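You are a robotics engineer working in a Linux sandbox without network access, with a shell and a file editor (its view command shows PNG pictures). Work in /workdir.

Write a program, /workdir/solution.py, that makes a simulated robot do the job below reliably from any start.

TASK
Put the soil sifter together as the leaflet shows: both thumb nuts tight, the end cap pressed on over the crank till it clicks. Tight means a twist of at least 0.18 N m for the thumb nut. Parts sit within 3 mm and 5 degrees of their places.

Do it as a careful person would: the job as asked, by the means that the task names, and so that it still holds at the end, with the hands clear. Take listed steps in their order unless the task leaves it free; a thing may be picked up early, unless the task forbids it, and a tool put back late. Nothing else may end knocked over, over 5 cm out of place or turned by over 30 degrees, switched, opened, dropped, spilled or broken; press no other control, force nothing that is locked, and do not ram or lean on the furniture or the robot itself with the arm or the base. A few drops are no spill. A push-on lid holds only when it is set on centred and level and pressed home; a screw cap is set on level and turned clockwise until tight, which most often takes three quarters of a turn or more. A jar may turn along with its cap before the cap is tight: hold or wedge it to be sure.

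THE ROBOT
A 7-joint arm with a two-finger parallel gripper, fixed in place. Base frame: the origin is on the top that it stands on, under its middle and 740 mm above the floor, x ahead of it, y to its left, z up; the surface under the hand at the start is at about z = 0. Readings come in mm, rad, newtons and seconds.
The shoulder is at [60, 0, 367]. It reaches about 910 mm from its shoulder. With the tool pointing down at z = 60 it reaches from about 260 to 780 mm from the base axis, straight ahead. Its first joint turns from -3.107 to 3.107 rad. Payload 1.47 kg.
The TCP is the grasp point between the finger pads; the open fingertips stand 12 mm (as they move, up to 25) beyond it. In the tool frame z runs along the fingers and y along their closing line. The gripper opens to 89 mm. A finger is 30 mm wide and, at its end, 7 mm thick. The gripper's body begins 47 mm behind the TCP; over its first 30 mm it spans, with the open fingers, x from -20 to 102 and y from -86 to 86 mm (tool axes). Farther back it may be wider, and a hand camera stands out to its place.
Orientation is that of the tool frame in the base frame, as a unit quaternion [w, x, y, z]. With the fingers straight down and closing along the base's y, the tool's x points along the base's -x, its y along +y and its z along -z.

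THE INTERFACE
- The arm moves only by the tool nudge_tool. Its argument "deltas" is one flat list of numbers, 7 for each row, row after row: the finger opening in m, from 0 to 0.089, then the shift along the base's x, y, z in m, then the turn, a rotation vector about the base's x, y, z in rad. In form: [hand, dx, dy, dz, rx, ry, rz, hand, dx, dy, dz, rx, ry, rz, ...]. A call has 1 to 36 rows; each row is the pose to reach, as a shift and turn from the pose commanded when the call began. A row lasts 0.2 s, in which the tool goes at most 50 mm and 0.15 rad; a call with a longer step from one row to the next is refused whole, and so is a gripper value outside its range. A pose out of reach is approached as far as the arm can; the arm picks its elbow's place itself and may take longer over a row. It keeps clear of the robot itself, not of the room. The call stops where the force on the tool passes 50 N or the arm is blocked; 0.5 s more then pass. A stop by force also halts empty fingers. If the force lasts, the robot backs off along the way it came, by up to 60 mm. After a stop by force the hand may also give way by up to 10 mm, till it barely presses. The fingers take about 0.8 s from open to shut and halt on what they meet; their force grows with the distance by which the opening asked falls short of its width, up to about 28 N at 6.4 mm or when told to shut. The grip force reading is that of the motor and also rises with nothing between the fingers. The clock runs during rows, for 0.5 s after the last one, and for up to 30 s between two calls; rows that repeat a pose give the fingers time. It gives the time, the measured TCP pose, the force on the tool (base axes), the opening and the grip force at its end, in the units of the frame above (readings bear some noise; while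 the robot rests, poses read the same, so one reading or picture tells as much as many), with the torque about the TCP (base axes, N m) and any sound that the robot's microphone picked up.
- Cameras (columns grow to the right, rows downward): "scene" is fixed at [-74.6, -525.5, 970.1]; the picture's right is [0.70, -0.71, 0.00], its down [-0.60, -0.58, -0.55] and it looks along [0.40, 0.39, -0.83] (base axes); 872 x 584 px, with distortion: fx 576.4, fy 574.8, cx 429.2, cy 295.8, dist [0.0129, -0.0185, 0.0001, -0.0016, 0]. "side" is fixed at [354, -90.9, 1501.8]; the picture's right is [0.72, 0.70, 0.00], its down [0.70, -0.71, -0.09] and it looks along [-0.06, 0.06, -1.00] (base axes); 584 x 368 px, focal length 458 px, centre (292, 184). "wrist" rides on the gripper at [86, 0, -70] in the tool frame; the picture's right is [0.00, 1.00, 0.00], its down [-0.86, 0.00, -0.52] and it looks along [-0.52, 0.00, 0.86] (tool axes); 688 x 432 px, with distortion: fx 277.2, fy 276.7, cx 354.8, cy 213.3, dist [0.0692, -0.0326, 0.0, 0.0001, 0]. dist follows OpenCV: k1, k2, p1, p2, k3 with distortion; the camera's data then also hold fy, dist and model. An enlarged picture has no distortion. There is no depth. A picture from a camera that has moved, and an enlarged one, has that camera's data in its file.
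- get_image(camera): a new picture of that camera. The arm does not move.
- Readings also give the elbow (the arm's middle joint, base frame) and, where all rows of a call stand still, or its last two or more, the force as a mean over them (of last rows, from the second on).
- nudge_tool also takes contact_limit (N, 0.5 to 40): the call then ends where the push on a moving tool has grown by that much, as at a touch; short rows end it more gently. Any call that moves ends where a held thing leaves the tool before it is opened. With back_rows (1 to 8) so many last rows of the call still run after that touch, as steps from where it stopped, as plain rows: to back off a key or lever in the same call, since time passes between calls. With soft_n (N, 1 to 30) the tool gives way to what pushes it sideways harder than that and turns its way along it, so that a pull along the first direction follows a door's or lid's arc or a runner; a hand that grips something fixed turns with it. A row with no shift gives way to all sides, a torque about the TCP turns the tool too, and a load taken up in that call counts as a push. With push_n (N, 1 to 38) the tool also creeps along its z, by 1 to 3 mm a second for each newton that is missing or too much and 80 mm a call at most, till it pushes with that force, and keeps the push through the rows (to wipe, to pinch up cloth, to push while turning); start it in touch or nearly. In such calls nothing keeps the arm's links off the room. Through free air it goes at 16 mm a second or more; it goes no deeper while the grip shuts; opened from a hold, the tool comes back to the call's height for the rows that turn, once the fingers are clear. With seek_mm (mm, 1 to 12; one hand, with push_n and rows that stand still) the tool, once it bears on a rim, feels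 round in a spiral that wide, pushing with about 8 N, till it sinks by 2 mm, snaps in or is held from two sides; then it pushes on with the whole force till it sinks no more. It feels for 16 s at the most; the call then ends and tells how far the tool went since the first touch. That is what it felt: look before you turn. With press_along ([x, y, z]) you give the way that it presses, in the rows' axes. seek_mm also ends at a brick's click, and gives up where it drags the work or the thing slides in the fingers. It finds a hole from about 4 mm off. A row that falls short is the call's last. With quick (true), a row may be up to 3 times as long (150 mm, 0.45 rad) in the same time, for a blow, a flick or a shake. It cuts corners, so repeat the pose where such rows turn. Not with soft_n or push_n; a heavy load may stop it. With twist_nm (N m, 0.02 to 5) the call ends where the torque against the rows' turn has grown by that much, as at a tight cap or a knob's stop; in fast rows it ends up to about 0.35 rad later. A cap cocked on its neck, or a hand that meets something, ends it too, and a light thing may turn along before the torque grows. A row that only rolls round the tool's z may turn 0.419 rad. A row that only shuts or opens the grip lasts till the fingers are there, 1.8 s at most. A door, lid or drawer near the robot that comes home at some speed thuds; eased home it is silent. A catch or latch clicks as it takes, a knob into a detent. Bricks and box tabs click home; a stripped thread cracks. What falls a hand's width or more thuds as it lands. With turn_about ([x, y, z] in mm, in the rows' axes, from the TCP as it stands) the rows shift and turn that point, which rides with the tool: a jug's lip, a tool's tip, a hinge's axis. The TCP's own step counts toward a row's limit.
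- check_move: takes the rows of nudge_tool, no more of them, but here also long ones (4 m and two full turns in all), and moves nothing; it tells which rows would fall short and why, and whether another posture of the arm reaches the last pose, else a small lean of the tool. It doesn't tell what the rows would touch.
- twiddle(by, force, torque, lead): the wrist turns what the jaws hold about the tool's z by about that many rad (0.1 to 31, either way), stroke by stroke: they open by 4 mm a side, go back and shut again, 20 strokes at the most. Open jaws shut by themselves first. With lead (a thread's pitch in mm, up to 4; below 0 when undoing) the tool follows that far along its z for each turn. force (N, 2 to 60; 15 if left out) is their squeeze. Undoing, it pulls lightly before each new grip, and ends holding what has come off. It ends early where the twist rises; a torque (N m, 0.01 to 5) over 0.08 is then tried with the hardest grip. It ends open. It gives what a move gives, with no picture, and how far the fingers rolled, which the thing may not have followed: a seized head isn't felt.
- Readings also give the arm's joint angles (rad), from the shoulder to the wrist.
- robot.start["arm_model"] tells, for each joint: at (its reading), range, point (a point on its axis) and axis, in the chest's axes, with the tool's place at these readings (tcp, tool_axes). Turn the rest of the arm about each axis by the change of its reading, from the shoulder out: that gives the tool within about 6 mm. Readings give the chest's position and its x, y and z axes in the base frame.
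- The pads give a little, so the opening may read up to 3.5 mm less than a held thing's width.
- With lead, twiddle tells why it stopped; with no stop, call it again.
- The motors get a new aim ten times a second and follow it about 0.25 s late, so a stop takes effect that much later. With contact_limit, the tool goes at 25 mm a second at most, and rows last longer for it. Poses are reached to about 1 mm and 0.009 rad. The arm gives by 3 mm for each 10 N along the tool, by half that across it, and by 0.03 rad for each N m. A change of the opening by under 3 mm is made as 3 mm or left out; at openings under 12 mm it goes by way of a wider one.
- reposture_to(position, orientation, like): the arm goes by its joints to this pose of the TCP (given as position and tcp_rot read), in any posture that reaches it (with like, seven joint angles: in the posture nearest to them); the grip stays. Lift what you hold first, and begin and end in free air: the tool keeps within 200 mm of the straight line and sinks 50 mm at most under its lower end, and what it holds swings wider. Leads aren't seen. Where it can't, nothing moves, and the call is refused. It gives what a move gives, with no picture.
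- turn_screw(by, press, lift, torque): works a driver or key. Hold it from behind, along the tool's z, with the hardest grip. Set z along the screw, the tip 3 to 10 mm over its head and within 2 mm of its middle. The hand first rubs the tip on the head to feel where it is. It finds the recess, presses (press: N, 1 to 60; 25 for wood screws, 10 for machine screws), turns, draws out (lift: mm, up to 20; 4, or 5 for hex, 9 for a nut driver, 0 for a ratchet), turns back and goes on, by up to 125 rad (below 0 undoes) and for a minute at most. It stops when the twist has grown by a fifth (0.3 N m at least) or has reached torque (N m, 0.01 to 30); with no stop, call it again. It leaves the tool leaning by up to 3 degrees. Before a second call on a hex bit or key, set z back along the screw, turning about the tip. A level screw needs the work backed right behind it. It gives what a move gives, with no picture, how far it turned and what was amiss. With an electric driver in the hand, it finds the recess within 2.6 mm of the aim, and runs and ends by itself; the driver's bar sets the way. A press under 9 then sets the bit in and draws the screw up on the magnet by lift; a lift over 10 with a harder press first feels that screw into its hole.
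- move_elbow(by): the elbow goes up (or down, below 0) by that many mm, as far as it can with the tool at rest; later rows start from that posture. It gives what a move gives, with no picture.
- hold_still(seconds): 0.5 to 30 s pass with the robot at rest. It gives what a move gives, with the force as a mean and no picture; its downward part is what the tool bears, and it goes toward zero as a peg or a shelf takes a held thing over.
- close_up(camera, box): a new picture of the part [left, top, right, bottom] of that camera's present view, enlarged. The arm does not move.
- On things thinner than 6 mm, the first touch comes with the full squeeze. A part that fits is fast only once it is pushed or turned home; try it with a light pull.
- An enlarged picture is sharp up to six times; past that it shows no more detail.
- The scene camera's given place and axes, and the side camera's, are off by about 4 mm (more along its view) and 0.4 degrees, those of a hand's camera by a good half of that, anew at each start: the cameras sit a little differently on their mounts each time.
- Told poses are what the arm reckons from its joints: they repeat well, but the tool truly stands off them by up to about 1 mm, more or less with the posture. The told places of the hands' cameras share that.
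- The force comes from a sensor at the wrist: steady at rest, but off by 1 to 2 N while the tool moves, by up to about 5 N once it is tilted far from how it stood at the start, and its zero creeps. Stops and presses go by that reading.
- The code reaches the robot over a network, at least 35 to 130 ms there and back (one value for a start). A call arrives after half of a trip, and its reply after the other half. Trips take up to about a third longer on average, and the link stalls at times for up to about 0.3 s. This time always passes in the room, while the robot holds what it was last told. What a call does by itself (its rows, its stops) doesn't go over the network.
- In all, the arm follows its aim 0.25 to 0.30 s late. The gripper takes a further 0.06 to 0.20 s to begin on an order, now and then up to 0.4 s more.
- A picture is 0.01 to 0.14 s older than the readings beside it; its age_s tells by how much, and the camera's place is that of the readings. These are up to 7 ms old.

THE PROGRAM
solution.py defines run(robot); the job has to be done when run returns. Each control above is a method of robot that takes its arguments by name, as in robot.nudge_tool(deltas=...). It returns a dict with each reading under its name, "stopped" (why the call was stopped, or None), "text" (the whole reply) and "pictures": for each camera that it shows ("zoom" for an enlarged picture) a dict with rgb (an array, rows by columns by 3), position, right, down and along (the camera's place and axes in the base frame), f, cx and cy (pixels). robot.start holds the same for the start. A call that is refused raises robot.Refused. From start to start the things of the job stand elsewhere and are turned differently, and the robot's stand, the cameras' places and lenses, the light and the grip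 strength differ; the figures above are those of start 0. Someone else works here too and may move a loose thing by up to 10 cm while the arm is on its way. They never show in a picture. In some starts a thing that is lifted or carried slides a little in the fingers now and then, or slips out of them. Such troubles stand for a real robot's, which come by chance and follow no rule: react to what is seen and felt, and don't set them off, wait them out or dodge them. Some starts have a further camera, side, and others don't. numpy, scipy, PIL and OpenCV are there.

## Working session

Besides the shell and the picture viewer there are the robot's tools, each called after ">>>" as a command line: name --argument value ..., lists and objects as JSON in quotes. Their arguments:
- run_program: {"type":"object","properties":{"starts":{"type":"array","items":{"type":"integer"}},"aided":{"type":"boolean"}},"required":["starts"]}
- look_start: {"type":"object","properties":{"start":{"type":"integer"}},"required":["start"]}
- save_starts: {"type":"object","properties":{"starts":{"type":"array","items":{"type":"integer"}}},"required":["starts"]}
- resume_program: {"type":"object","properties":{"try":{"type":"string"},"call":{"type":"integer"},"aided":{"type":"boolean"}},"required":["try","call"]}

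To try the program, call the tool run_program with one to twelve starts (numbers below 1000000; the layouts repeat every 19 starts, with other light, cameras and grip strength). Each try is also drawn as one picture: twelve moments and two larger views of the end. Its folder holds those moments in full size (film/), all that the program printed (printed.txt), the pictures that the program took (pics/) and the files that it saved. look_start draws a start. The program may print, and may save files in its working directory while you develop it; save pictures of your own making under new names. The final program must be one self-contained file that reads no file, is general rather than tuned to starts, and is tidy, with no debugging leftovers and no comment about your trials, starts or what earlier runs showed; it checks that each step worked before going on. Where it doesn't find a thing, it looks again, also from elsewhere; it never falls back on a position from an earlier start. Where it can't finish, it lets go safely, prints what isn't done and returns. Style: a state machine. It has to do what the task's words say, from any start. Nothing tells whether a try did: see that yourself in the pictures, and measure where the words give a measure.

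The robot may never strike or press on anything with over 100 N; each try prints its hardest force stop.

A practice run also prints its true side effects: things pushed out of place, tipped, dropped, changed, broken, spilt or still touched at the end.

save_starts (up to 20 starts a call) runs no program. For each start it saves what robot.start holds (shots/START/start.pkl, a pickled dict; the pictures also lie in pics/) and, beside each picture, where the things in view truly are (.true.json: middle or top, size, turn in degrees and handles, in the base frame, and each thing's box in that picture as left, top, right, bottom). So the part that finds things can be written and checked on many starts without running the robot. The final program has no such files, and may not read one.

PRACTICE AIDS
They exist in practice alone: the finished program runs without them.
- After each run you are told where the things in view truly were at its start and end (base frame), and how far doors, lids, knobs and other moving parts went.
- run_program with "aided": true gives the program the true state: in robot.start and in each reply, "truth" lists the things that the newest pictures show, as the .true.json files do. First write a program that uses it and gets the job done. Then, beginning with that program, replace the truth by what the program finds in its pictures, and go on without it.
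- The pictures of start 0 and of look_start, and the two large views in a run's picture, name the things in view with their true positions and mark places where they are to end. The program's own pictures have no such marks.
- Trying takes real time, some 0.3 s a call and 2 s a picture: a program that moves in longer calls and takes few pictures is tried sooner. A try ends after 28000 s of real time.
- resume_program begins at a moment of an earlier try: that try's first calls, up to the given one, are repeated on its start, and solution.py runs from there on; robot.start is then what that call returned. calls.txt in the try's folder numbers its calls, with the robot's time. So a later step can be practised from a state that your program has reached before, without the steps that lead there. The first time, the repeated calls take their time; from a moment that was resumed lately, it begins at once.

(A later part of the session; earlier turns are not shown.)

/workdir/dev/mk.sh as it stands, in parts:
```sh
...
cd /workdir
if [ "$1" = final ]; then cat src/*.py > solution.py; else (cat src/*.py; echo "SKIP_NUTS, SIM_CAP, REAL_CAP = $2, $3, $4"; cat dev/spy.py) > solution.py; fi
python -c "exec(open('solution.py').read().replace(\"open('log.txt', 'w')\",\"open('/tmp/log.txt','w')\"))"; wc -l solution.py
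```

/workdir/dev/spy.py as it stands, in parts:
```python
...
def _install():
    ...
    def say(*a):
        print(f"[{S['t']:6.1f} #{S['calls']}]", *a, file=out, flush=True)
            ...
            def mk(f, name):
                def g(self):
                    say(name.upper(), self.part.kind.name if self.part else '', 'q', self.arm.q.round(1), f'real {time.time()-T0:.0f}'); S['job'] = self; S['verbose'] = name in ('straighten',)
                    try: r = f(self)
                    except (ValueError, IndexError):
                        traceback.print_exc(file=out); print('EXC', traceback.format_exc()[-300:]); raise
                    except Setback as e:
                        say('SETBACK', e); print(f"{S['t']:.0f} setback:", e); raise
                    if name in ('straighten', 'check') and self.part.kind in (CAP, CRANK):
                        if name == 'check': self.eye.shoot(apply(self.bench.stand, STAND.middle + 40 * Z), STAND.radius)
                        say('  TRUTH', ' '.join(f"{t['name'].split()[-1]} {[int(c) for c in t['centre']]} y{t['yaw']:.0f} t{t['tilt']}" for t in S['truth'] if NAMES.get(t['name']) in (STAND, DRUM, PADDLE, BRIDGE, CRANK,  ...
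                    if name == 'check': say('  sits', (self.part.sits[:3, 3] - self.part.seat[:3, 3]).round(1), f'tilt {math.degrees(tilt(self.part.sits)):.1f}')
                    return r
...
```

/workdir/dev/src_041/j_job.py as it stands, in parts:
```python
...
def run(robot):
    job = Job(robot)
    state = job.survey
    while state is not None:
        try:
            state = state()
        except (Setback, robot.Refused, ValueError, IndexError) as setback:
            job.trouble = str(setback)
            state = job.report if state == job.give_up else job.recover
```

```bash
cd /workdir && ls runs/041_start315 && head -c 1500 runs/041_start315/calls.txt && echo && grep -c "" runs/041_*/calls.txt && grep -il "thud\|crack\|left the tool" runs/041_*/calls.txt; cat runs/041_start315/printed.txt | head
```

```text
calls.txt
film
film.png
pics
printed.txt
solution.py
1 0.8 s nudge_tool
2 2.1 s reposture_to
3 3.2 s hold_still
4 3.3 s close_up
5 5.6 s reposture_to
6 6.7 s hold_still
7 6.8 s close_up
8 8.3 s reposture_to
9 9.4 s hold_still
10 9.5 s close_up
11 11.8 s reposture_to
12 12.9 s hold_still
13 13.0 s close_up
14 14.5 s reposture_to
15 15.6 s hold_still
16 15.7 s close_up
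17 18.7 s reposture_to
18 19.8 s hold_still
19 19.9 s close_up
20 52.9 s reposture_to
21 54.8 s reposture_to
22 55.9 s hold_still
23 56.0 s close_up
24 58.2 s reposture_to
25 59.3 s hold_still
26 59.4 s close_up
27 61.7 s reposture_to
28 62.8 s hold_still
29 62.9 s close_up
30 68.7 s reposture_to
31 69.8 s hold_still
32 69.9 s close_up
33 73.8 s reposture_to
34 76.5 s reposture_to
35 77.6 s hold_still
36 77.7 s close_up
37 81.2 s reposture_to
38 82.2 s hold_still
39 82.3 s close_up
40 84.0 s reposture_to
41 85.1 s hold_still
42 85.2 s close_up
43 89.2 s reposture_to
44 90.2 s hold_still
45 90.3 s close_up
46 93.0 s reposture_to
47 94.4 s reposture_to
48 96.1 s reposture_to
49 97.2 s hold_still
50 97.3 s close_up
51 103.0 s reposture_to
52 104.1 s hold_still
53 104.2 s close_up
54 108.2 s reposture_to
55 109.4 s reposture_to
56 110.5 s hold_still
57 110.6 s close_up
58 118.6 s reposture_to
59 120.1 s reposture_to
60 122.0 s reposture_to
61 123.1 s hold_still
62 123.2 s close_up
63 125.2 s reposture_to
64 126.4 s reposture_to
65 128.4 s reposture_to
66 129.6 s reposture_to
67 130.7 s hold_still
68 130.8 s close_up
69 135.3 s reposture_to
70 136.7 s reposture_to
71 13
runs/041_start307/calls.txt:649
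runs/041_start308/calls.txt:607
runs/041_start309/calls.txt:776
runs/041_start310/calls.txt:677
runs/041_start311/calls.txt:564
runs/041_start312/calls.txt:659
runs/041_start313/calls.txt:664
runs/041_start314/calls.txt:641
runs/041_start315/calls.txt:901
runs/041_start316/calls.txt:571
runs/041_start317/calls.txt:575
runs/041_start322/calls.txt:740
The sifter is put together: both nuts are tight and the cap has clicked on.
```

View /workdir/runs/041_start322/film.png

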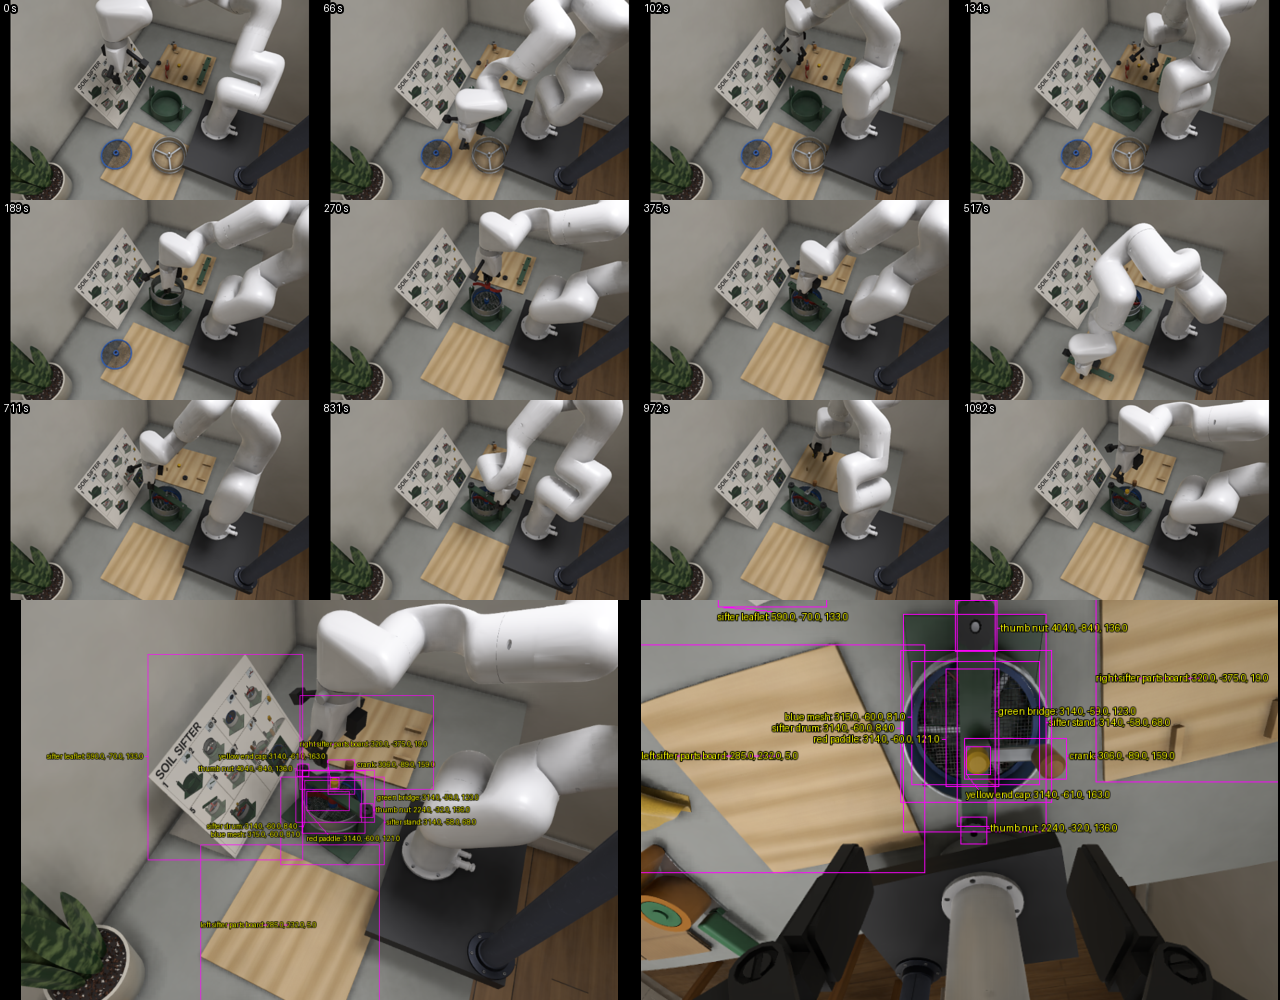

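```bash
cd /workdir && python - <<'E'
p='src/j_job.py'; s=open(p).read()
s=s.replace("""            job.trouble = str(setback)
            state =""","""            job.trouble = str(setback)
            print(f"Setback: {job.trouble}.")
            state =""")
open(p,'w').write(s)
p='dev/spy.py'; s=open(p).read()
s=s.replace("""say('SETBACK', e); print(f"{S['t']:.0f} setback:", e); raise""","""say('SETBACK', e); raise""")
open(p,'w').write(s)
E
dev/mk.sh dev False 3000 8000
```

```text
2391 solution.py
```

>>> run_program --starts '[399,400,401,402,404,409,410,413,414,415,416,417]' --aided true

```text
start 399: the program ran to its end; ended at 1180 s after 721 calls; force stops 0; side effects: none; picture: runs/042_start399/film.png
truly, at the start (base frame, mm): sifter stand middle [327.0, 6.0, 68.0], turned 15.0 degrees; sifter drum middle [223.0, 224.0, 35.0], turned -85.0 degrees; blue mesh middle [416.0, 367.0, 19.0], turned 81.0 degrees; red paddle middle [406.0, -353.0, 21.0], turned -69.0 degrees; green bridge middle [171.0, -312.0, 26.0], turned -93.0 degrees; crank middle [330.0, -292.0, 30.0], turned -37.0 degrees; thumb nut middle [334.0, -403.0, 17.0], turned 123.0 degrees; thumb nut middle [283.0, -485.0, 14.0], turned 2.0 degrees; yellow end cap middle [285.0, -349.0, 17.0], turned 48.0 degrees; sifter leaflet middle [590.0, -12.0, 133.0], turned -91.0 degrees; right sifter parts board middle [291.0, -319.0, 19.0], turned -93.0 degrees
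truly, at the end (base frame, mm): sifter stand middle [326.0, 7.0, 68.0], turned 15.0 degrees; sifter drum middle [327.0, 6.0, 84.0], turned -105.0 degrees; blue mesh middle [327.0, 6.0, 81.0], turned -125.0 degrees; red paddle middle [327.0, 6.0, 121.0], turned 14.0 degrees; green bridge middle [327.0, 6.0, 123.0], turned 15.0 degrees; crank middle [335.0, -23.0, 160.0], turned -76.0 degrees; thumb nut middle [235.0, -17.0, 136.0], turned -110.0 degrees; thumb nut middle [417.0, 30.0, 136.0], turned -78.0 degrees; yellow end cap middle [328.0, 5.0, 163.0], turned 164.0 degrees; sifter leaflet middle [590.0, -12.0, 133.0], turned -91.0 degrees; left sifter parts board middle [290.0, 292.0, 5.0], turned -85.0 degrees; right sifter parts board middle [291.0, -319.0, 19.0], turned -93.0 degrees
Setback: the part slipped from the fingers.
Setback: the part slipped from the fingers.
The sifter is put together: both nuts are tight and the cap has clicked on.

start 400: the program ran to its end; ended at 942 s after 571 calls; force stops 0; side effects: none; picture: runs/042_start400/film.png
truly, at the start (base frame, mm): sifter stand middle [326.0, -118.0, 68.0], turned -24.0 degrees; sifter drum middle [237.0, 116.0, 35.0], turned -84.0 degrees; blue mesh middle [432.0, 247.0, 19.0], turned 84.0 degrees; red paddle middle [439.0, -387.0, 52.0], turned -169.0 degrees; green bridge middle [200.0, -425.0, 26.0], turned -90.0 degrees; crank middle [499.0, -511.0, 16.0], turned -60.0 degrees; thumb nut middle [280.0, -364.0, 17.0], turned 139.0 degrees; thumb nut middle [289.0, -472.0, 17.0], turned 46.0 degrees; yellow end cap middle [315.0, -538.0, 17.0], turned 144.0 degrees; right sifter parts board middle [320.0, -425.0, 19.0], turned -90.0 degrees; sifter leaflet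 middle [594.0, -117.0, 133.0], turned -90.0 degrees
truly, at the end (base frame, mm): sifter stand middle [327.0, -118.0, 68.0], turned -24.0 degrees; sifter drum middle [325.0, -118.0, 84.0], turned -24.0 degrees; blue mesh middle [325.0, -118.0, 81.0], turned -24.0 degrees; red paddle middle [326.0, -118.0, 121.0], turned -25.0 degrees; green bridge middle [326.0, -118.0, 123.0], turned -24.0 degrees; crank middle [313.0, -145.0, 160.0], turned -115.0 degrees; thumb nut middle [412.0, -156.0, 136.0], turned -179.0 degrees; thumb nut middle [241.0, -79.0, 136.0], turned -54.0 degrees; yellow end cap middle [326.0, -118.0, 163.0], turned 113.0 degrees; sifter leaflet middle [594.0, -117.0, 133.0], turned -90.0 degrees; left sifter parts board middle [302.0, 185.0, 5.0], turned -84.0 degrees; right sifter parts board middle [320.0, -425.0, 19.0], turned -90.0 degrees
The sifter is put together: both nuts are tight and the cap has clicked on.

start 401: the program ran to its end; ended at 913 s after 523 calls; force stops 0; side effects: none; picture: runs/042_start401/film.png
truly, at the start (base frame, mm): sifter stand middle [289.0, 89.0, 68.0], turned 81.0 degrees; sifter drum middle [218.0, 341.0, 35.0], turned -91.0 degrees; blue mesh middle [399.0, 413.0, 19.0], turned -97.0 degrees; red paddle middle [289.0, -136.0, 52.0], turned -180.0 degrees; green bridge middle [190.0, -238.0, 26.0], turned -92.0 degrees; crank middle [370.0, -382.0, 30.0], turned 138.0 degrees; thumb nut middle [332.0, -253.0, 17.0], turned -33.0 degrees; thumb nut middle [383.0, -203.0, 17.0], turned 10.0 degrees; yellow end cap middle [447.0, -239.0, 17.0], turned 102.0 degrees; sifter leaflet middle [590.0, 80.0, 133.0], turned -90.0 degrees; left sifter parts board middle [291.0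, 401.0, 5.0], turned -91.0 degrees
truly, at the end (base frame, mm): sifter stand middle [289.0, 89.0, 68.0], turned 81.0 degrees; sifter drum middle [288.0, 90.0, 84.0], turned 141.0 degrees; blue mesh middle [288.0, 90.0, 81.0], turned 1.0 degrees; red paddle middle [288.0, 89.0, 121.0], turned -100.0 degrees; green bridge middle [289.0, 89.0, 123.0], turned -99.0 degrees; crank middle [260.0, 95.0, 160.0], turned 170.0 degrees; thumb nut middle [304.0, 182.0, 136.0], turned 16.0 degrees; thumb nut middle [274.0, -3.0, 136.0], turned 44.0 degrees; yellow end cap middle [288.0, 89.0, 163.0], turned 62.0 degrees; sifter leaflet middle [590.0, 80.0, 133.0], turned -90.0 degrees; left sifter parts board middle [291.0, 401.0, 5.0], turned -91.0 degrees; right sifter parts board middle [309.0, -242.0, 19.0], turned -92.0 degrees
Setback: the fingers missed the thumb nut.
The sifter is put together: both nuts are tight and the cap has clicked on.

start 402: the program ran to its end; ended at 1051 s after 652 calls; force stops 0; side effects: none; picture: runs/042_start402/film.png
truly, at the start (base frame, mm): sifter stand middle [432.0, 39.0, 68.0], turned -142.0 degrees; sifter drum middle [230.0, 121.0, 35.0], turned -45.0 degrees; blue mesh middle [305.0, 345.0, 19.0], turned -85.0 degrees; red paddle middle [663.0, -123.0, 52.0], turned -106.0 degrees; green bridge middle [583.0, -301.0, 26.0], turned -45.0 degrees; crank middle [847.0, -243.0, 30.0], turned -151.0 degrees; thumb nut middle [763.0, -71.0, 12.0], turned -7.0 degrees; thumb nut middle [677.0, -277.0, 17.0], turned 0.0 degrees; yellow end cap middle [707.0, -205.0, 17.0], turned -138.0 degrees
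truly, at the end (base frame, mm): sifter stand middle [431.0, 40.0, 68.0], turned -142.0 degrees; sifter drum middle [431.0, 41.0, 84.0], turned -22.0 degrees; blue mesh middle [431.0, 41.0, 81.0], turned 74.0 degrees; red paddle middle [431.0, 41.0, 121.0], turned 41.0 degrees; green bridge middle [432.0, 40.0, 123.0], turned 38.0 degrees; crank middle [413.0, 63.0, 160.0], turned 130.0 degrees; thumb nut middle [357.0, -18.0, 136.0], turned 30.0 degrees; thumb nut middle [505.0, 97.0, 136.0], turned -14.0 degrees; yellow end cap middle [431.0, 41.0, 163.0], turned -83.0 degrees; sifter leaflet middle [643.0, 196.0, 133.0], turned -45.0 degrees; left sifter parts board middle [237.0, 216.0, 5.0], turned -45.0 degrees
The sifter is put together: both nuts are tight and the cap has clicked on.

start 404: the program ran to its end; ended at 1015 s after 611 calls; force stops 0; side effects: none; picture: runs/042_start404/film.png
truly, at the start (base frame, mm): sifter stand middle [276.0, -92.0, 68.0], turned 89.0 degrees; sifter drum middle [233.0, 138.0, 35.0], turned -87.0 degrees; blue mesh middle [398.0, 303.0, 19.0], turned -170.0 degrees; red paddle middle [437.0, -406.0, 21.0], turned -40.0 degrees; green bridge middle [194.0, -380.0, 26.0], turned -88.0 degrees; crank middle [341.0, -474.0, 30.0], turned -162.0 degrees; thumb nut middle [298.0, -297.0, 17.0], turned -52.0 degrees; thumb nut middle [432.0, -481.0, 17.0], turned 156.0 degrees; yellow end cap middle [340.0, -356.0, 17.0], turned -81.0 degrees; right sifter parts board middle [313.0, -376.0, 19.0], turned -88.0 degrees
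truly, at the end (base frame, mm): sifter stand middle [277.0, -92.0, 68.0], turned 89.0 degrees; sifter drum middle [278.0, -91.0, 84.0], turned -152.0 degrees; blue mesh middle [278.0, -91.0, 81.0], turned -56.0 degrees; red paddle middle [278.0, -92.0, 121.0], turned -90.0 degrees; green bridge middle [277.0, -92.0, 123.0], turned 88.0 degrees; crank middle [307.0, -92.0, 160.0], turned 0.0 degrees; thumb nut middle [279.0, 2.0, 136.0], turned -150.0 degrees; thumb nut middle [274.0, -186.0, 136.0], turned 88.0 degrees; yellow end cap middle [278.0, -92.0, 163.0], turned 33.0 degrees; sifter leaflet middle [593.0, -60.0, 133.0], turned -90.0 degrees; right sifter parts board middle [313.0, -376.0, 19.0], turned -88.0 degrees; left sifter parts board middle [301.0, 204.0, 5.0], turned -87.0 degrees
truly, parts that move: brown carton back top flap turns from 90 (shut) to 0 (open) degrees: 0 at the start, 0 to 0 on the way, 0 at the end; brown carton right wall turns from 90 (shut) to 0 (open) degrees: 2 at the start, 2 to 2 on the way, 2 at the end; brown carton back wall turns from 90 (shut) to 0 (open) degrees: 178 at the start, 178 to 178 on the way, 178 at the end; brown carton right top flap turns from 90 (shut) to 0 (open) degrees: -0 at the start, -0 to -0 on the way, -0 at the end; brown carton front top flap turns from 90 (shut) to 0 (open) degrees: 0 at the start, 0 to 0 on the way, 0 at the end
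Setback: the paddle does not go in.
The sifter is put together: both nuts are tight and the cap has clicked on.

start 409: the program ran to its end; ended at 1030 s after 647 calls; force stops 0; side effects: none; picture: runs/042_start409/film.png
truly, at the start (base frame, mm): sifter stand middle [307.0, -213.0, 68.0], turned -89.0 degrees; sifter drum middle [230.0, 48.0, 35.0], turned -90.0 degrees; blue mesh middle [411.0, 125.0, 19.0], turned -87.0 degrees; red paddle middle [404.0, -493.0, 53.0], turned -91.0 degrees; green bridge middle [198.0, -555.0, 26.0], turned -91.0 degrees; crank middle [291.0, -587.0, 30.0], turned 52.0 degrees; thumb nut middle [276.0, -479.0, 17.0], turned 85.0 degrees; thumb nut middle [488.0, -497.0, 12.0], turned -20.0 degrees; yellow end cap middle [440.0, -680.0, 17.0], turned 31.0 degrees; sifter leaflet middle [590.0, -220.0, 133.0], turned -90.0 degrees
truly, at the end (base frame, mm): sifter stand middle [306.0, -213.0, 68.0], turned -89.0 degrees; sifter drum middle [305.0, -213.0, 84.0], turned 151.0 degrees; blue mesh middle [305.0, -212.0, 81.0], turned -104.0 degrees; red paddle middle [306.0, -213.0, 121.0], turned -89.0 degrees; green bridge middle [306.0, -213.0, 123.0], turned -89.0 degrees; crank middle [276.0, -213.0, 160.0], turned -179.0 degrees; thumb nut middle [305.0, -119.0, 136.0], turned 145.0 degrees; thumb nut middle [307.0, -307.0, 136.0], turned -123.0 degrees; yellow end cap middle [305.0, -213.0, 163.0], turned 139.0 degrees; sifter leaflet middle [590.0, -220.0, 133.0], turned -90.0 degrees; left sifter parts board middle [302.0, 110.0, 5.0], turned -90.0 degrees
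Setback: the drum is caught on something.
Setback: the end cap is not where it was.
The sifter is put together: both nuts are tight and the cap has clicked on.

start 410: the program ran to its end; ended at 1199 s after 748 calls; force stops 1, the hardest at 50 N; side effects: none; picture: runs/042_start410/film.png
truly, at the start (base frame, mm): sifter stand middle [361.0, -212.0, 68.0], turned -96.0 degrees; sifter drum middle [228.0, 32.0, 35.0], turned -92.0 degrees; blue mesh middle [455.0, 161.0, 19.0], turned -174.0 degrees; red paddle middle [301.0, -686.0, 13.0], turned 111.0 degrees; green bridge middle [176.0, -523.0, 26.0], turned -87.0 degrees; crank middle [489.0, -622.0, 16.0], turned 66.0 degrees; thumb nut middle [453.0, -476.0, 17.0], turned 150.0 degrees; thumb nut middle [286.0, -456.0, 17.0], turned 47.0 degrees; yellow end cap middle [313.0, -547.0, 17.0], turned 177.0 degrees; sifter leaflet middle [595.0, -243.0, 133.0], turned -89.0 degrees; left sifter parts board middle [302.0, 91.0, 5.0], turned -92.0 degrees
truly, at the end (base frame, mm): sifter stand middle [361.0, -211.0, 68.0], turned -97.0 degrees; sifter drum middle [360.0, -212.0, 84.0], turned -97.0 degrees; blue mesh middle [360.0, -212.0, 81.0], turned 7.0 degrees; red paddle middle [361.0, -212.0, 121.0], turned -98.0 degrees; green bridge middle [361.0, -212.0, 123.0], turned 83.0 degrees; crank middle [332.0, -208.0, 160.0], turned 172.0 degrees; thumb nut middle [350.0, -305.0, 136.0], turned 171.0 degrees; thumb nut middle [373.0, -118.0, 136.0], turned -69.0 degrees; yellow end cap middle [361.0, -212.0, 163.0], turned -162.0 degrees; sifter leaflet middle [595.0, -243.0, 133.0], turned -89.0 degrees; right sifter parts board middle [296.0, -516.0, 19.0], turned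 -87.0 degrees; left sifter parts board middle [302.0, 91.0, 5.0], turned -92.0 degrees
Setback: the part slipped from the fingers.
The sifter is put together: both nuts are tight and the cap has clicked on.

start 413: the program ran to its end; ended at 1066 s after 636 calls; force stops 0; side effects: none; picture: runs/042_start413/film.png
truly, at the start (base frame, mm): sifter stand middle [325.0, 78.0, 68.0], turned 75.0 degrees; sifter drum middle [212.0, 333.0, 35.0], turned -89.0 degrees; blue mesh middle [449.0, 450.0, 18.0], turned -174.0 degrees; red paddle middle [324.0, -204.0, 52.0], turned 29.0 degrees; green bridge middle [200.0, -225.0, 26.0], turned -90.0 degrees; crank middle [295.0, -90.0, 30.0], turned -15.0 degrees; thumb nut middle [348.0, -336.0, 17.0], turned 138.0 degrees; thumb nut middle [288.0, -344.0, 17.0], turned -124.0 degrees; yellow end cap middle [458.0, -396.0, 10.0], turned -2.0 degrees; sifter leaflet middle [590.0, 80.0, 133.0], turned -90.0 degrees; right sifter parts board middle [320.0, -225.0, 19.0], turned -90.0 degrees
truly, at the end (base frame, mm): sifter stand middle [324.0, 79.0, 68.0], turned 75.0 degrees; sifter drum middle [324.0, 79.0, 84.0], turned -105.0 degrees; blue mesh middle [324.0, 79.0, 81.0], turned -129.0 degrees; red paddle middle [324.0, 79.0, 121.0], turned -105.0 degrees; green bridge middle [324.0, 79.0, 123.0], turned -106.0 degrees; crank middle [295.0, 87.0, 159.0], turned 165.0 degrees; thumb nut middle [299.0, -12.0, 136.0], turned 24.0 degrees; thumb nut middle [349.0, 169.0, 136.0], turned 162.0 degrees; yellow end cap middle [323.0, 79.0, 163.0], turned -135.0 degrees; sifter leaflet middle [590.0, 80.0, 133.0], turned -90.0 degrees; right sifter parts board middle [320.0, -225.0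, 19.0], turned -90.0 degrees; left sifter parts board middle [283.0, 396.0, 5.0], turned -89.0 degrees
truly, parts that move: brown carton right top flap turns from 90 (shut) to 0 (open) degrees: -0 at the start, -0 to -0 on the way, -0 at the end; brown carton back top flap turns from 90 (shut) to 0 (open) degrees: 0 at the start, 0 to 0 on the way, 0 at the end
The sifter is put together: both nuts are tight and the cap has clicked on.

start 414: the program ran to its end; ended at 1221 s after 789 calls; force stops 0; side effects: none; picture: runs/042_start414/film.png
truly, at the start (base frame, mm): sifter stand middle [326.0, -184.0, 68.0], turned -93.0 degrees; sifter drum middle [229.0, 50.0, 35.0], turned -94.0 degrees; blue mesh middle [470.0, 162.0, 19.0], turned 99.0 degrees; red paddle middle [471.0, -512.0, 13.0], turned -156.0 degrees; green bridge middle [167.0, -484.0, 26.0], turned -94.0 degrees; crank middle [284.0, -615.0, 30.0], turned 22.0 degrees; thumb nut middle [300.0, -544.0, 17.0], turned 132.0 degrees; thumb nut middle [306.0, -420.0, 17.0], turned 56.0 degrees; yellow end cap middle [397.0, -616.0, 17.0], turned 143.0 degrees; sifter leaflet middle [596.0, -173.0, 133.0], turned -89.0 degrees; left sifter parts board middle [305.0, 107.0, 5.0], turned -94.0 degrees; potted snake plant middle [602.0, 385.0, 289.0], turned 90.0 degrees
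truly, at the end (base frame, mm): sifter stand middle [326.0, -184.0, 68.0], turned -94.0 degrees; sifter drum middle [326.0, -184.0, 84.0], turned 27.0 degrees; blue mesh middle [326.0, -184.0, 81.0], turned 127.0 degrees; red paddle middle [326.0, -185.0, 121.0], turned 85.0 degrees; green bridge middle [327.0, -184.0, 123.0], turned 87.0 degrees; crank middle [296.0, -182.0, 160.0], turned 175.0 degrees; thumb nut middle [320.0, -278.0, 136.0], turned 143.0 degrees; thumb nut middle [332.0, -90.0, 136.0], turned 20.0 degrees; yellow end cap middle [325.0, -184.0, 163.0], turned 110.0 degrees; sifter leaflet middle [596.0, -173.0, 133.0], turned -89.0 degrees; left sifter parts board middle [305.0, 107.0, 5.0], turned -94.0 degrees; right sifter parts board middle [287.0, -492.0, 19.0], turned -94.0 degrees
Setback: the part slipped from the fingers.
Setback: the part slipped from the fingers.
The sifter is put together: both nuts are tight and the cap has clicked on.

start 415: the program ran to its end; ended at 990 s after 615 calls; force stops 0; side effects: none; picture: runs/042_start415/film.png
truly, at the start (base frame, mm): sifter stand middle [312.0, -316.0, 68.0], turned -163.0 degrees; sifter drum middle [241.0, -79.0, 35.0], turned 177.0 degrees; blue mesh middle [462.0, 48.0, 18.0], turned 21.0 degrees; red paddle middle [405.0, -560.0, 53.0], turned -90.0 degrees; green bridge middle [200.0, -625.0, 26.0], turned -90.0 degrees; crank middle [423.0, -675.0, 30.0], turned 148.0 degrees; thumb nut middle [279.0, -628.0, 17.0], turned -33.0 degrees; thumb nut middle [336.0, -693.0, 17.0], turned -102.0 degrees; yellow end cap middle [340.0, -572.0, 17.0], turned 174.0 degrees; right sifter parts board middle [320.0, -625.0, 19.0], turned -90.0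 degrees
truly, at the end (base frame, mm): sifter stand middle [312.0, -314.0, 68.0], turned -162.0 degrees; sifter drum middle [313.0, -313.0, 84.0], turned -43.0 degrees; blue mesh middle [313.0, -314.0, 81.0], turned -20.0 degrees; red paddle middle [313.0, -314.0, 121.0], turned 18.0 degrees; green bridge middle [313.0, -314.0, 123.0], turned 18.0 degrees; crank middle [303.0, -285.0, 160.0], turned 108.0 degrees; thumb nut middle [402.0, -286.0, 136.0], turned -45.0 degrees; thumb nut middle [222.0, -343.0, 136.0], turned -74.0 degrees; yellow end cap middle [312.0, -313.0, 163.0], turned -135.0 degrees; sifter leaflet middle [595.0, -323.0, 133.0], turned -89.0 degrees; left sifter parts board middle [291.0, -17.0, 5.0], turned -90.0 degrees; right sifter parts board middle [320.0, -625.0, 19.0], turned -90.0 degrees
truly, parts that move: brown carton right bottom flap turns from 90 (shut) to 0 (open) degrees: -0 at the start, -0 to -0 on the way, -0 at the end; brown carton right wall turns from 90 (shut) to 0 (open) degrees: 2 at the start, 2 to 2 on the way, 2 at the end; brown carton back bottom flap turns from 90 (shut) to 0 (open) degrees: 0 at the start, 0 to 0 on the way, 0 at the end
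The sifter is put together: both nuts are tight and the cap has clicked on.

start 416: the program ran to its end; ended at 920 s after 599 calls; force stops 0; side effects: none; picture: runs/042_start416/film.png
truly, at the start (base frame, mm): sifter stand middle [309.0, -111.0, 68.0], turned 32.0 degrees; sifter drum middle [248.0, 123.0, 35.0], turned -90.0 degrees; blue mesh middle [464.0, 220.0, 19.0], turned 12.0 degrees; red paddle middle [364.0, -372.0, 52.0], turned 58.0 degrees; green bridge middle [200.0, -425.0, 26.0], turned -90.0 degrees; crank middle [349.0, -485.0, 30.0], turned 150.0 degrees; thumb nut middle [280.0, -335.0, 17.0], turned -90.0 degrees; thumb nut middle [475.0, -377.0, 17.0], turned -59.0 degrees; yellow end cap middle [279.0, -539.0, 17.0], turned -139.0 degrees; sifter leaflet middle [590.0, -120.0, 133.0], turned -90.0 degrees; right sifter parts board middle [320.0, -425.0, 19.0], turned -90.0 degrees
truly, at the end (base frame, mm): sifter stand middle [309.0, -110.0, 68.0], turned 32.0 degrees; sifter drum middle [309.0, -109.0, 84.0], turned -28.0 degrees; blue mesh middle [308.0, -109.0, 81.0], turned -92.0 degrees; red paddle middle [309.0, -109.0, 121.0], turned 32.0 degrees; green bridge middle [310.0, -110.0, 123.0], turned 32.0 degrees; crank middle [293.0, -84.0, 160.0], turned 122.0 degrees; thumb nut middle [389.0, -60.0, 136.0], turned 86.0 degrees; thumb nut middle [230.0, -160.0, 136.0], turned -117.0 degrees; yellow end cap middle [309.0, -109.0, 163.0], turned -5.0 degrees; sifter leaflet middle [590.0, -120.0, 133.0], turned -90.0 degrees; left sifter parts board middle [320.0, 185.0, 5.0], turned -90.0 degrees; right sifter parts board middle [320.0, -425.0, 19.0], turned -90.0 degrees
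Setback: the bridge does not go in.
The sifter is put together: both nuts are tight and the cap has clicked on.

start 417: the program ran to its end; ended at 871 s after 534 calls; force stops 0; side effects: none; picture: runs/042_start417/film.png
truly, at the start (base frame, mm): sifter stand middle [314.0, -59.0, 68.0], turned -16.0 degrees; sifter drum middle [210.0, 174.0, 35.0], turned -93.0 degrees; blue mesh middle [436.0, 254.0, 19.0], turned 110.0 degrees; red paddle middle [405.0, -310.0, 53.0], turned -90.0 degrees; green bridge middle [200.0, -375.0, 26.0], turned -90.0 degrees; crank middle [434.0, -509.0, 33.0], turned 116.0 degrees; thumb nut middle [470.0, -338.0, 17.0], turned -104.0 degrees; thumb nut middle [287.0, -288.0, 17.0], turned 67.0 degrees; yellow end cap middle [351.0, -367.0, 17.0], turned 9.0 degrees; sifter leaflet middle [590.0, -70.0, 133.0], turned -90.0 degrees; left sifter parts board middle [285.0, 232.0, 5.0], turned -93.0 degrees
truly, at the end (base frame, mm): sifter stand middle [314.0, -59.0, 68.0], turned -16.0 degrees; sifter drum middle [314.0, -60.0, 84.0], turned -136.0 degrees; blue mesh middle [314.0, -60.0, 81.0], turned 3.0 degrees; red paddle middle [314.0, -60.0, 121.0], turned -16.0 degrees; green bridge middle [315.0, -59.0, 123.0], turned -16.0 degrees; crank middle [306.0, -88.0, 160.0], turned -106.0 degrees; thumb nut middle [224.0, -33.0, 136.0], turned -141.0 degrees; thumb nut middle [404.0, -84.0, 136.0], turned 126.0 degrees; yellow end cap middle [314.0, -60.0, 163.0], turned 146.0 degrees; sifter leaflet middle [590.0, -70.0, 133.0], turned -90.0 degrees; left sifter parts board middle [285.0, 232.0, 5.0], turned -93.0 degrees; right sifter parts board middle [320.0, -375.0, 19.0], turned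 -90.0 degrees
The sifter is put together: both nuts are tight and the cap has clicked on.
```

```bash
cd /workdir && grep -n -i "force" runs/042_start410/log.txt | cut -c1-260 | head; echo; grep -n "SETBACK" runs/042_*/log.txt | cut -c1-140
```

```text
48:[ 226.3 #129]      nudge [ 0.    0.   -7.49] [0. 0. 0.] pos [360.0, -212.9, 99.1] F [-0.2, 0.1, -2.2] Tz -0.01 open 11.9 stopped in row 3: the force on the tool  
65:[ 278.1 #160]      nudge [  0.     0.   -84.58] [0. 0. 0.] pos [360.6, -211.2, 105.1] F [-0.3, 0.1, 0.2] Tz -0.01 open 23.0 stopped in row 34: the force on the tool 
90:[ 381.6 #225]      nudge [ -0.16   0.1  -11.72] [-0.01 -0.    0.  ] pos [370.2, 137.6, 51.5] F [-0.1, 0.1, -0.5] Tz 0.0 open 13.0 stopped in row 10: the force on the tool 
100:[ 436.5 #261]      nudge [ -0.19  -0.06 -12.24] [ 0.  0. -0.] pos [356.1, 165.0, 71.1] F [-1.5, 0.2, 1.1] Tz 0.09 open 13.0 stopped in row 10: the force on the tool 
116:[ 494.5 #297]      nudge [  0.     0.   -77.47] [0. 0. 0.] pos [361.2, -211.6, 162.9] F [-0.4, 0.2, 0.5] Tz -0.01 open 8.6 stopped in row 31: the force on the tool 
134:[ 540.4 #329]      nudge [  0.     0.   -27.31] [0. 0. 0.] pos [361.0, -211.8, 139.2] F [-0.7, 0.3, 0.5] Tz -0.04 open 28.1 stopped in row 11: the force on the tool 
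149:[ 579.9 #360]      nudge [  0.     0.   -25.99] [0. 0. 0.] pos [351.1, -305.4, 161.7] F [-0.4, 0.2, 0.3] Tz -0.02 open 28.8 stopped in row 11: the force on the tool 
196:[ 763.7 #464]      nudge [  0.     0.   -25.97] [0. 0. 0.] pos [371.1, -119.6, 161.3] F [1.0, 0.0, -2.6] Tz 0.01 open 28.8 stopped in row 11: the force on the tool 
240:[ 956.5 #571]      nudge [ -0.14  -0.41 -11.86] [-0.01  0.   -0.  ] pos [395.4, 151.0, 40.8] F [-0.9, -0.1, 0.9] Tz 0.04 open 20.9 stopped in row 9: the force on the tool  
249:[ 998.7 #593]      nudge [0. 0. 0.] [0. 0. 0.] pos [399.3, 143.5, 37.9] F [0.73, -0.23, 0.77] Tz 0.0 open 20.9 stopped in row 1: the force on the tool passed its limit at 50 N (the readings are from after the s 

runs/042_start399/log.txt:73:[ 270.1 #157] SETBACK the part slipped from the fingers
runs/042_start399/log.txt:186:[ 708.5 #420] SETBACK the part slipped from the fingers
runs/042_start401/log.txt:106:[ 370.2 #212] SETBACK the fingers missed the thumb nut
runs/042_start404/log.txt:98:[ 423.2 #239] SETBACK the paddle does not go in
runs/042_start409/log.txt:40:[ 181.7 #104] SETBACK the drum is caught on something
runs/042_start409/log.txt:231:[ 883.1 #538] SETBACK the end cap is not where it was
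runs/042_start410/log.txt:78:[ 313.9 #185] SETBACK the part slipped from the fingers
runs/042_start414/log.txt:40:[ 200.3 #109] SETBACK the part slipped from the fingers
runs/042_start414/log.txt:111:[ 478.5 #295] SETBACK the part slipped from the fingers
runs/042_start416/log.txt:118:[ 399.6 #265] SETBACK the bridge does not go in
```

```bash
cd /workdir && sed -n 228,262p runs/042_start410/log.txt | cut -c1-330; echo ======; sed -n 78,104p runs/042_start404/log.txt | cut -c1-210
```

```text
[ 908.7 #537]      nudge [0. 0. 0.] [ 0.    0.   -0.04] pos [372.7, -117.9, 156.1] F [-0.7, -0.3, 0.2] Tz 0.41 open 28.4  
[ 908.7 #537]   -> True
[ 912.5 #540] CHECK thumb nut q [-0.8 -0.3  0.4  2.7  0.2  0.8  1. ] real 1735
[ 914.8 #543]   fit stand v86 score 0.52/0.57/0.53 n1 moved [ 0.7 -0.1 -0.7] at [ 363.6 -213.6   67.4] yaw 83.8 tilt 0.1 | err [ 2.6 -2.6 -0.6] true yaw -97.0 tilt 0
[ 916.0 #545]   fit thumb nut v87 score 0.84 moved [ 0.6  0.  -0.1] at [ 373.7 -119.4  135.4] yaw 96.1 tilt 0.3 | err [ 0.7 -1.4 -0.6] true yaw -69.0 tilt 0
[ 916.0 #545]   sits [ 0.6  0.  -0.1] tilt 0.3
[ 916.0 #545] PICK crank q [-0.8 -0.3  0.4  2.7  0.2  0.8  1. ] real 1738
[ 916.0 #545]   grasp direct False w 21 open 47.0 lean 20 cam [ 0.85 -0.4   0.34] at [ 512. -603.   32.] slide [0. 0. 0.] 0.5s
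[ 925.7 #552]   fit crank v88 score 0.57 moved [ 0.2 -0.1  0. ] at [ 489.9 -623.3   15.3] yaw 66.0 tilt 90.2 | err [ 0.9 -1.3 -0.7] true yaw 66.0 tilt 90
[ 935.6 #558] SET_DOWN crank q [-1.1  1.2  0.3  1.   0.   0.7 -0.6] real 1752
[ 936.7 #560]   held v89 score 0.60/0.61 slid [-0.1 -0.6 -0.6] [-0.1  0.  -0.1] at [ 489.  -623.2   85.9] yaw 66.0 tilt 90.2 | err [ 0.  -1.2 -1.1] true yaw 66.0 tilt 90
[ 948.1 #567]   held v90 score 0.66/0.68 slid [-0.2 -0.   0.4] [-0.5  0.2 -0.4] at [364.8 147.6  96.5] yaw 30.5 tilt 89.7 | err [-0.2 -1.4 -0.5] true yaw 31.0 tilt 90
[ 956.5 #571]      nudge [ -0.14  -0.41 -11.86] [-0.01  0.   -0.  ] pos [395.4, 151.0, 40.8] F [-0.9, -0.1, 0.9] Tz 0.04 open 20.9 stopped in row 9: the force on the tool  
[ 961.1 #575] FIND crank q [ 0.4  0.2  0.1  2.5 -0.8  0.5  2.4] real 1780
[ 970.5 #582]   guess crank half 107 contrast 0.77 at [377. 178.  13.] 2.6s
[ 970.5 #582]   locate crank v92 score 0.64 1.2s at [363.5 143.5  18. ] yaw 34.6 tilt 89.6 | err [ 0.5 -1.5 -2. ] true yaw 35.0 tilt 90
[ 977.7 #585]   guess crank half 107 contrast 0.83 at [407. 128.  13.] 2.9s
[ 977.7 #585]   locate crank v95 score 0.63 1.8s at [363.6 143.5  18.5] yaw 34.5 tilt 89.7 | err [ 0.6 -1.5 -1.5] true yaw 35.0 tilt 90
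[ 977.7 #585] PICK crank q [ 1.6 -0.3 -1.2  2.8 -0.5  0.5 -2.4] real 1800
[ 977.7 #585]   grasp direct False w 21 open 47.0 lean 20 cam [ 0.53 -0.78 -0.34] at [400. 143.  38.] slide [0. 0. 0.] 1.7s
[ 992.6 #589]   fit crank v96 score 0.77 moved [-0.2  0.3  0.1] at [363.4 143.8  18.5] yaw 34.5 tilt 89.6 | err [ 0.4 -1.2 -1.5] true yaw 35.0 tilt 90
[ 998.7 #593]      nudge [0. 0. 0.] [0. 0. 0.] pos [399.3, 143.5, 37.9] F [0.73, -0.23, 0.77] Tz 0.0 open 20.9 stopped in row 1: the force on the tool passed its limit at 50 N (the readings are from after the s 
[1002.3 #595] SET_DOWN crank q [ 0.3  0.2 -0.   2.5  0.6  0.6  0.8] real 1819
[1003.3 #597]   held v97 score 0.68/0.69 slid [-0.2 -0.3 -0.1] [ 0.3 -0.9  0.1] at [363.2 144.4  89.1] yaw 34.2 tilt 90.8 | err [ 0.2 -1.6 -0.9] true yaw 34.0 tilt 90
[1010.7 #601]   held v98 score 0.75/0.76 slid [ 0.  -0.  -0.1] [-0.1  0.5 -0. ] at [362.7  87.7 101.4] yaw 30.2 tilt 11.4 | err [ 0.7 -1.3 -0.6] true yaw 30.0 tilt 11
[1018.9 #605]      nudge [  0.39  -0.34 -12.64] [-0.    0.   -0.01] pos [382.0, 118.0, 52.7] F [-1.6, 0.1, 2.1] Tz 0.15 open 20.9 stopped in row 9: the force on the tool  
[1023.1 #609] FIND crank q [ 1.6  0.7 -0.6  2.3 -0.6  1.   2.5] real 1844
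[1034.0 #617]   guess crank half 107 contrast 0.81 at [389.  73.  30.] 2.8s
[1034.0 #617]   locate crank v100 score 0.68 1.2s at [362.   89.4  29.4] yaw 24.4 tilt 8.5 | err [ 1.  -0.6 -0.6] true yaw 25.0 tilt 8
[1034.0 #617] PICK crank q [ 0.3 -0.2  0.1  2.7  0.   0.6 -1.2] real 1857
[1034.0 #617]   grasp direct True w 22 open 48.0 lean 8 cam [-0.9  -0.41  0.15] at [337.  78.  36.] slide [0. 0. 0.] 0.1s
[1045.7 #621]   fit crank v101 score 0.70 moved [-0.  -0.1  0. ] at [361.9  89.4  29.6] yaw 24.5 tilt 8.3 | err [ 0.9 -0.6 -0.4] true yaw 25.0 tilt 8
[1055.8 #627] INSERT crank q [ 1.8  0.4 -1.4  2.7  0.7  0.6  2.5] real 1873
[1064.4 #631]   held v102 score 0.59/0.64 slid [ 0.7  0.6 -0.9] [ 0.1  0.2 -0.6] at [ 336.8 -213.   238.6] yaw 174.2 tilt 0.5 | err [ 1.8 -1.  -0.4] true yaw 174.0 tilt 0
[1066.5 #633]   fit stand v103 score 0.60/0.73/0.74 n1 moved [-2.5  1.8 -0.1] at [ 361.3 -211.8   67.2] yaw 83.2 tilt 0.2 | err [ 0.3 -0.8 -0.8] true yaw -97.0 tilt 0
======
[ 336.7 #182]   fit paddle v41 score 0.67 moved [0.2 0.4 0.2] at [ 438.1 -406.6   20.4] yaw -39.9 tilt 90.2 | err [ 1.1 -0.6 -0.6] true yaw -40.0 tilt 90
[ 346.7 #188] SET_DOWN paddle q [-1.4  1.   0.4  1.5  0.4  1.2 -2.2] real 534
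[ 347.8 #190]   held v42 score 0.77/0.77 slid [0.9 0.  0.1] [-1.8  0.4  1.1] at [ 438.2 -404.6   90.2] yaw -41.9 tilt 90.6 | err [ 1.2  0.4 -0.8] true yaw -42.0 tilt 89
[ 361.0 #199]   held v43 score 0.69/0.70 slid [ 0.1 -0.   0.2] [ 0.2 -0.6  0.1] at [333.3 176.3 122.1] yaw 52.5 tilt 0.5 | err [ 0.3  0.3 -0.9] true yaw 51.0 tilt 1
[ 370.1 #203]      nudge [ -0.1   -0.16 -12.35] [-0. -0. -0.] pos [316.3, 186.0, 47.2] F [-0.6, 0.4, 0.8] Tz 0.0 open 24.9 stopped in row 9: the force on the tool  
[ 374.9 #207] FIND paddle q [ 1.4  0.2 -0.3  2.7 -1.1  0.7 -0.4] real 573
[ 382.7 #214]   guess paddle half 141 contrast 0.50 at [331. 173.  43.] 2.0s
[ 382.7 #214]   locate paddle v45 score 0.70 0.5s at [333.1 176.1  51.6] yaw 51.2 tilt 0.0 | err [ 1.1  0.1 -0.4] true yaw 51.0 tilt 0
[ 382.7 #214] PICK paddle q [ 0.9  0.  -0.3  2.4  0.   0.7 -0.2] real 581
[ 382.7 #214]   grasp direct True w 9 open 35.0 lean 0 cam [ 0.78 -0.63  0.  ] at [333. 176.  93.] slide [0. 0. 0.] 0.2s
[ 390.4 #218]   fit paddle v46 score 0.70 moved [ 0.2 -0.4  0.1] at [333.4 175.9  51.7] yaw 51.3 tilt 0.2 | err [ 1.4 -0.1 -0.3] true yaw 51.0 tilt 0
[ 399.8 #224] INSERT paddle q [ 0.8 -0.2 -0.3  2.8 -0.1  0.6  1.3] real 593
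[ 410.6 #231]   held v47 score 0.67/0.68 slid [ 0.1 -0.1  0.1] [-0.2  0.2 -0.2] at [278.4 -90.1 229.9] yaw -90.3 tilt 0.3 | err [ 0.4 -0.1 -0.1] true yaw -91.0 tilt 0
[ 412.9 #233]   fit stand v48 score 0.77/0.79/0.79 n1 moved [ 0.3 -2.2 -0.6] at [277.2 -92.4  67.1] yaw -90.8 tilt 0.2 | err [ 1.2 -0.4 -0.9] true yaw 89.0 tilt 0
[ 412.9 #233]   fit drum v49 score 0.76 moved [-0.9  0.1  0.1] at [277.7 -91.6  83.5] yaw -31.1 tilt 0.3 | err [ 0.7 -0.6 -0.5] true yaw -151.0 tilt 0
[ 416.1 #236]   held v50 score 0.67/0.68 slid [ 0.2 -0.  -0.5] [-0.   0.1 -0.1] at [276.8 -91.5 194.3] yaw -90.9 tilt 0.4 | err [-0.2 -0.5  0.3] true yaw -91.0 tilt 1
[ 416.1 #236]   fit stand v51 score 0.79/0.78/0.78 n2 moved [-0.1  0.1 -0.2] at [277.1 -92.3  66.9] yaw -90.9 tilt 0.2 | err [ 1.1 -0.3 -1.1] true yaw 89.0 tilt 0
[ 416.1 #236]   fit drum v52 score 0.71 moved [-0.1 -0.4 -0.1] at [277.3 -91.4  83.2] yaw -31.2 tilt 0.3 | err [ 0.3 -0.4 -0.8] true yaw -151.0 tilt 0
[ 423.2 #239]      SHORT [276.5, -92.0, 201.2] [-1.363, -1.203, 1.07, 2.93, 1.023, 1.302, 1.988]
[ 423.2 #239]   felt down: off [ 0.1 -0.6 39.3]
[ 423.2 #239] SETBACK the paddle does not go in
[ 423.2 #239] RECOVER paddle q [-1.4 -1.2  1.1  2.9  1.   1.3  2. ] real 625
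[ 426.6 #240] INSERT paddle q [-1.4 -1.3  0.8  2.8  0.8  1.5  2. ] real 628
[ 426.6 #240]    REFUSED reposture_to it found no way there; nothing [-1.21 -0.89  0.74  2.75  0.61  1.19  2.23]
[ 433.4 #241]    REFUSED reposture_to it found no way there; nothing [-1.21 -0.89  0.74  2.75  0.61  1.19  2.23]
[ 433.4 #241]    REFUSED reposture_to it found no way there; nothing [-1.24 -0.97  0.75  2.77  0.64  1.25  2.19]
[ 433.4 #241]    REFUSED reposture_to it found no way there; nothing [-1.25 -1.01  0.76  2.78  0.66  1.29  2.17]
```

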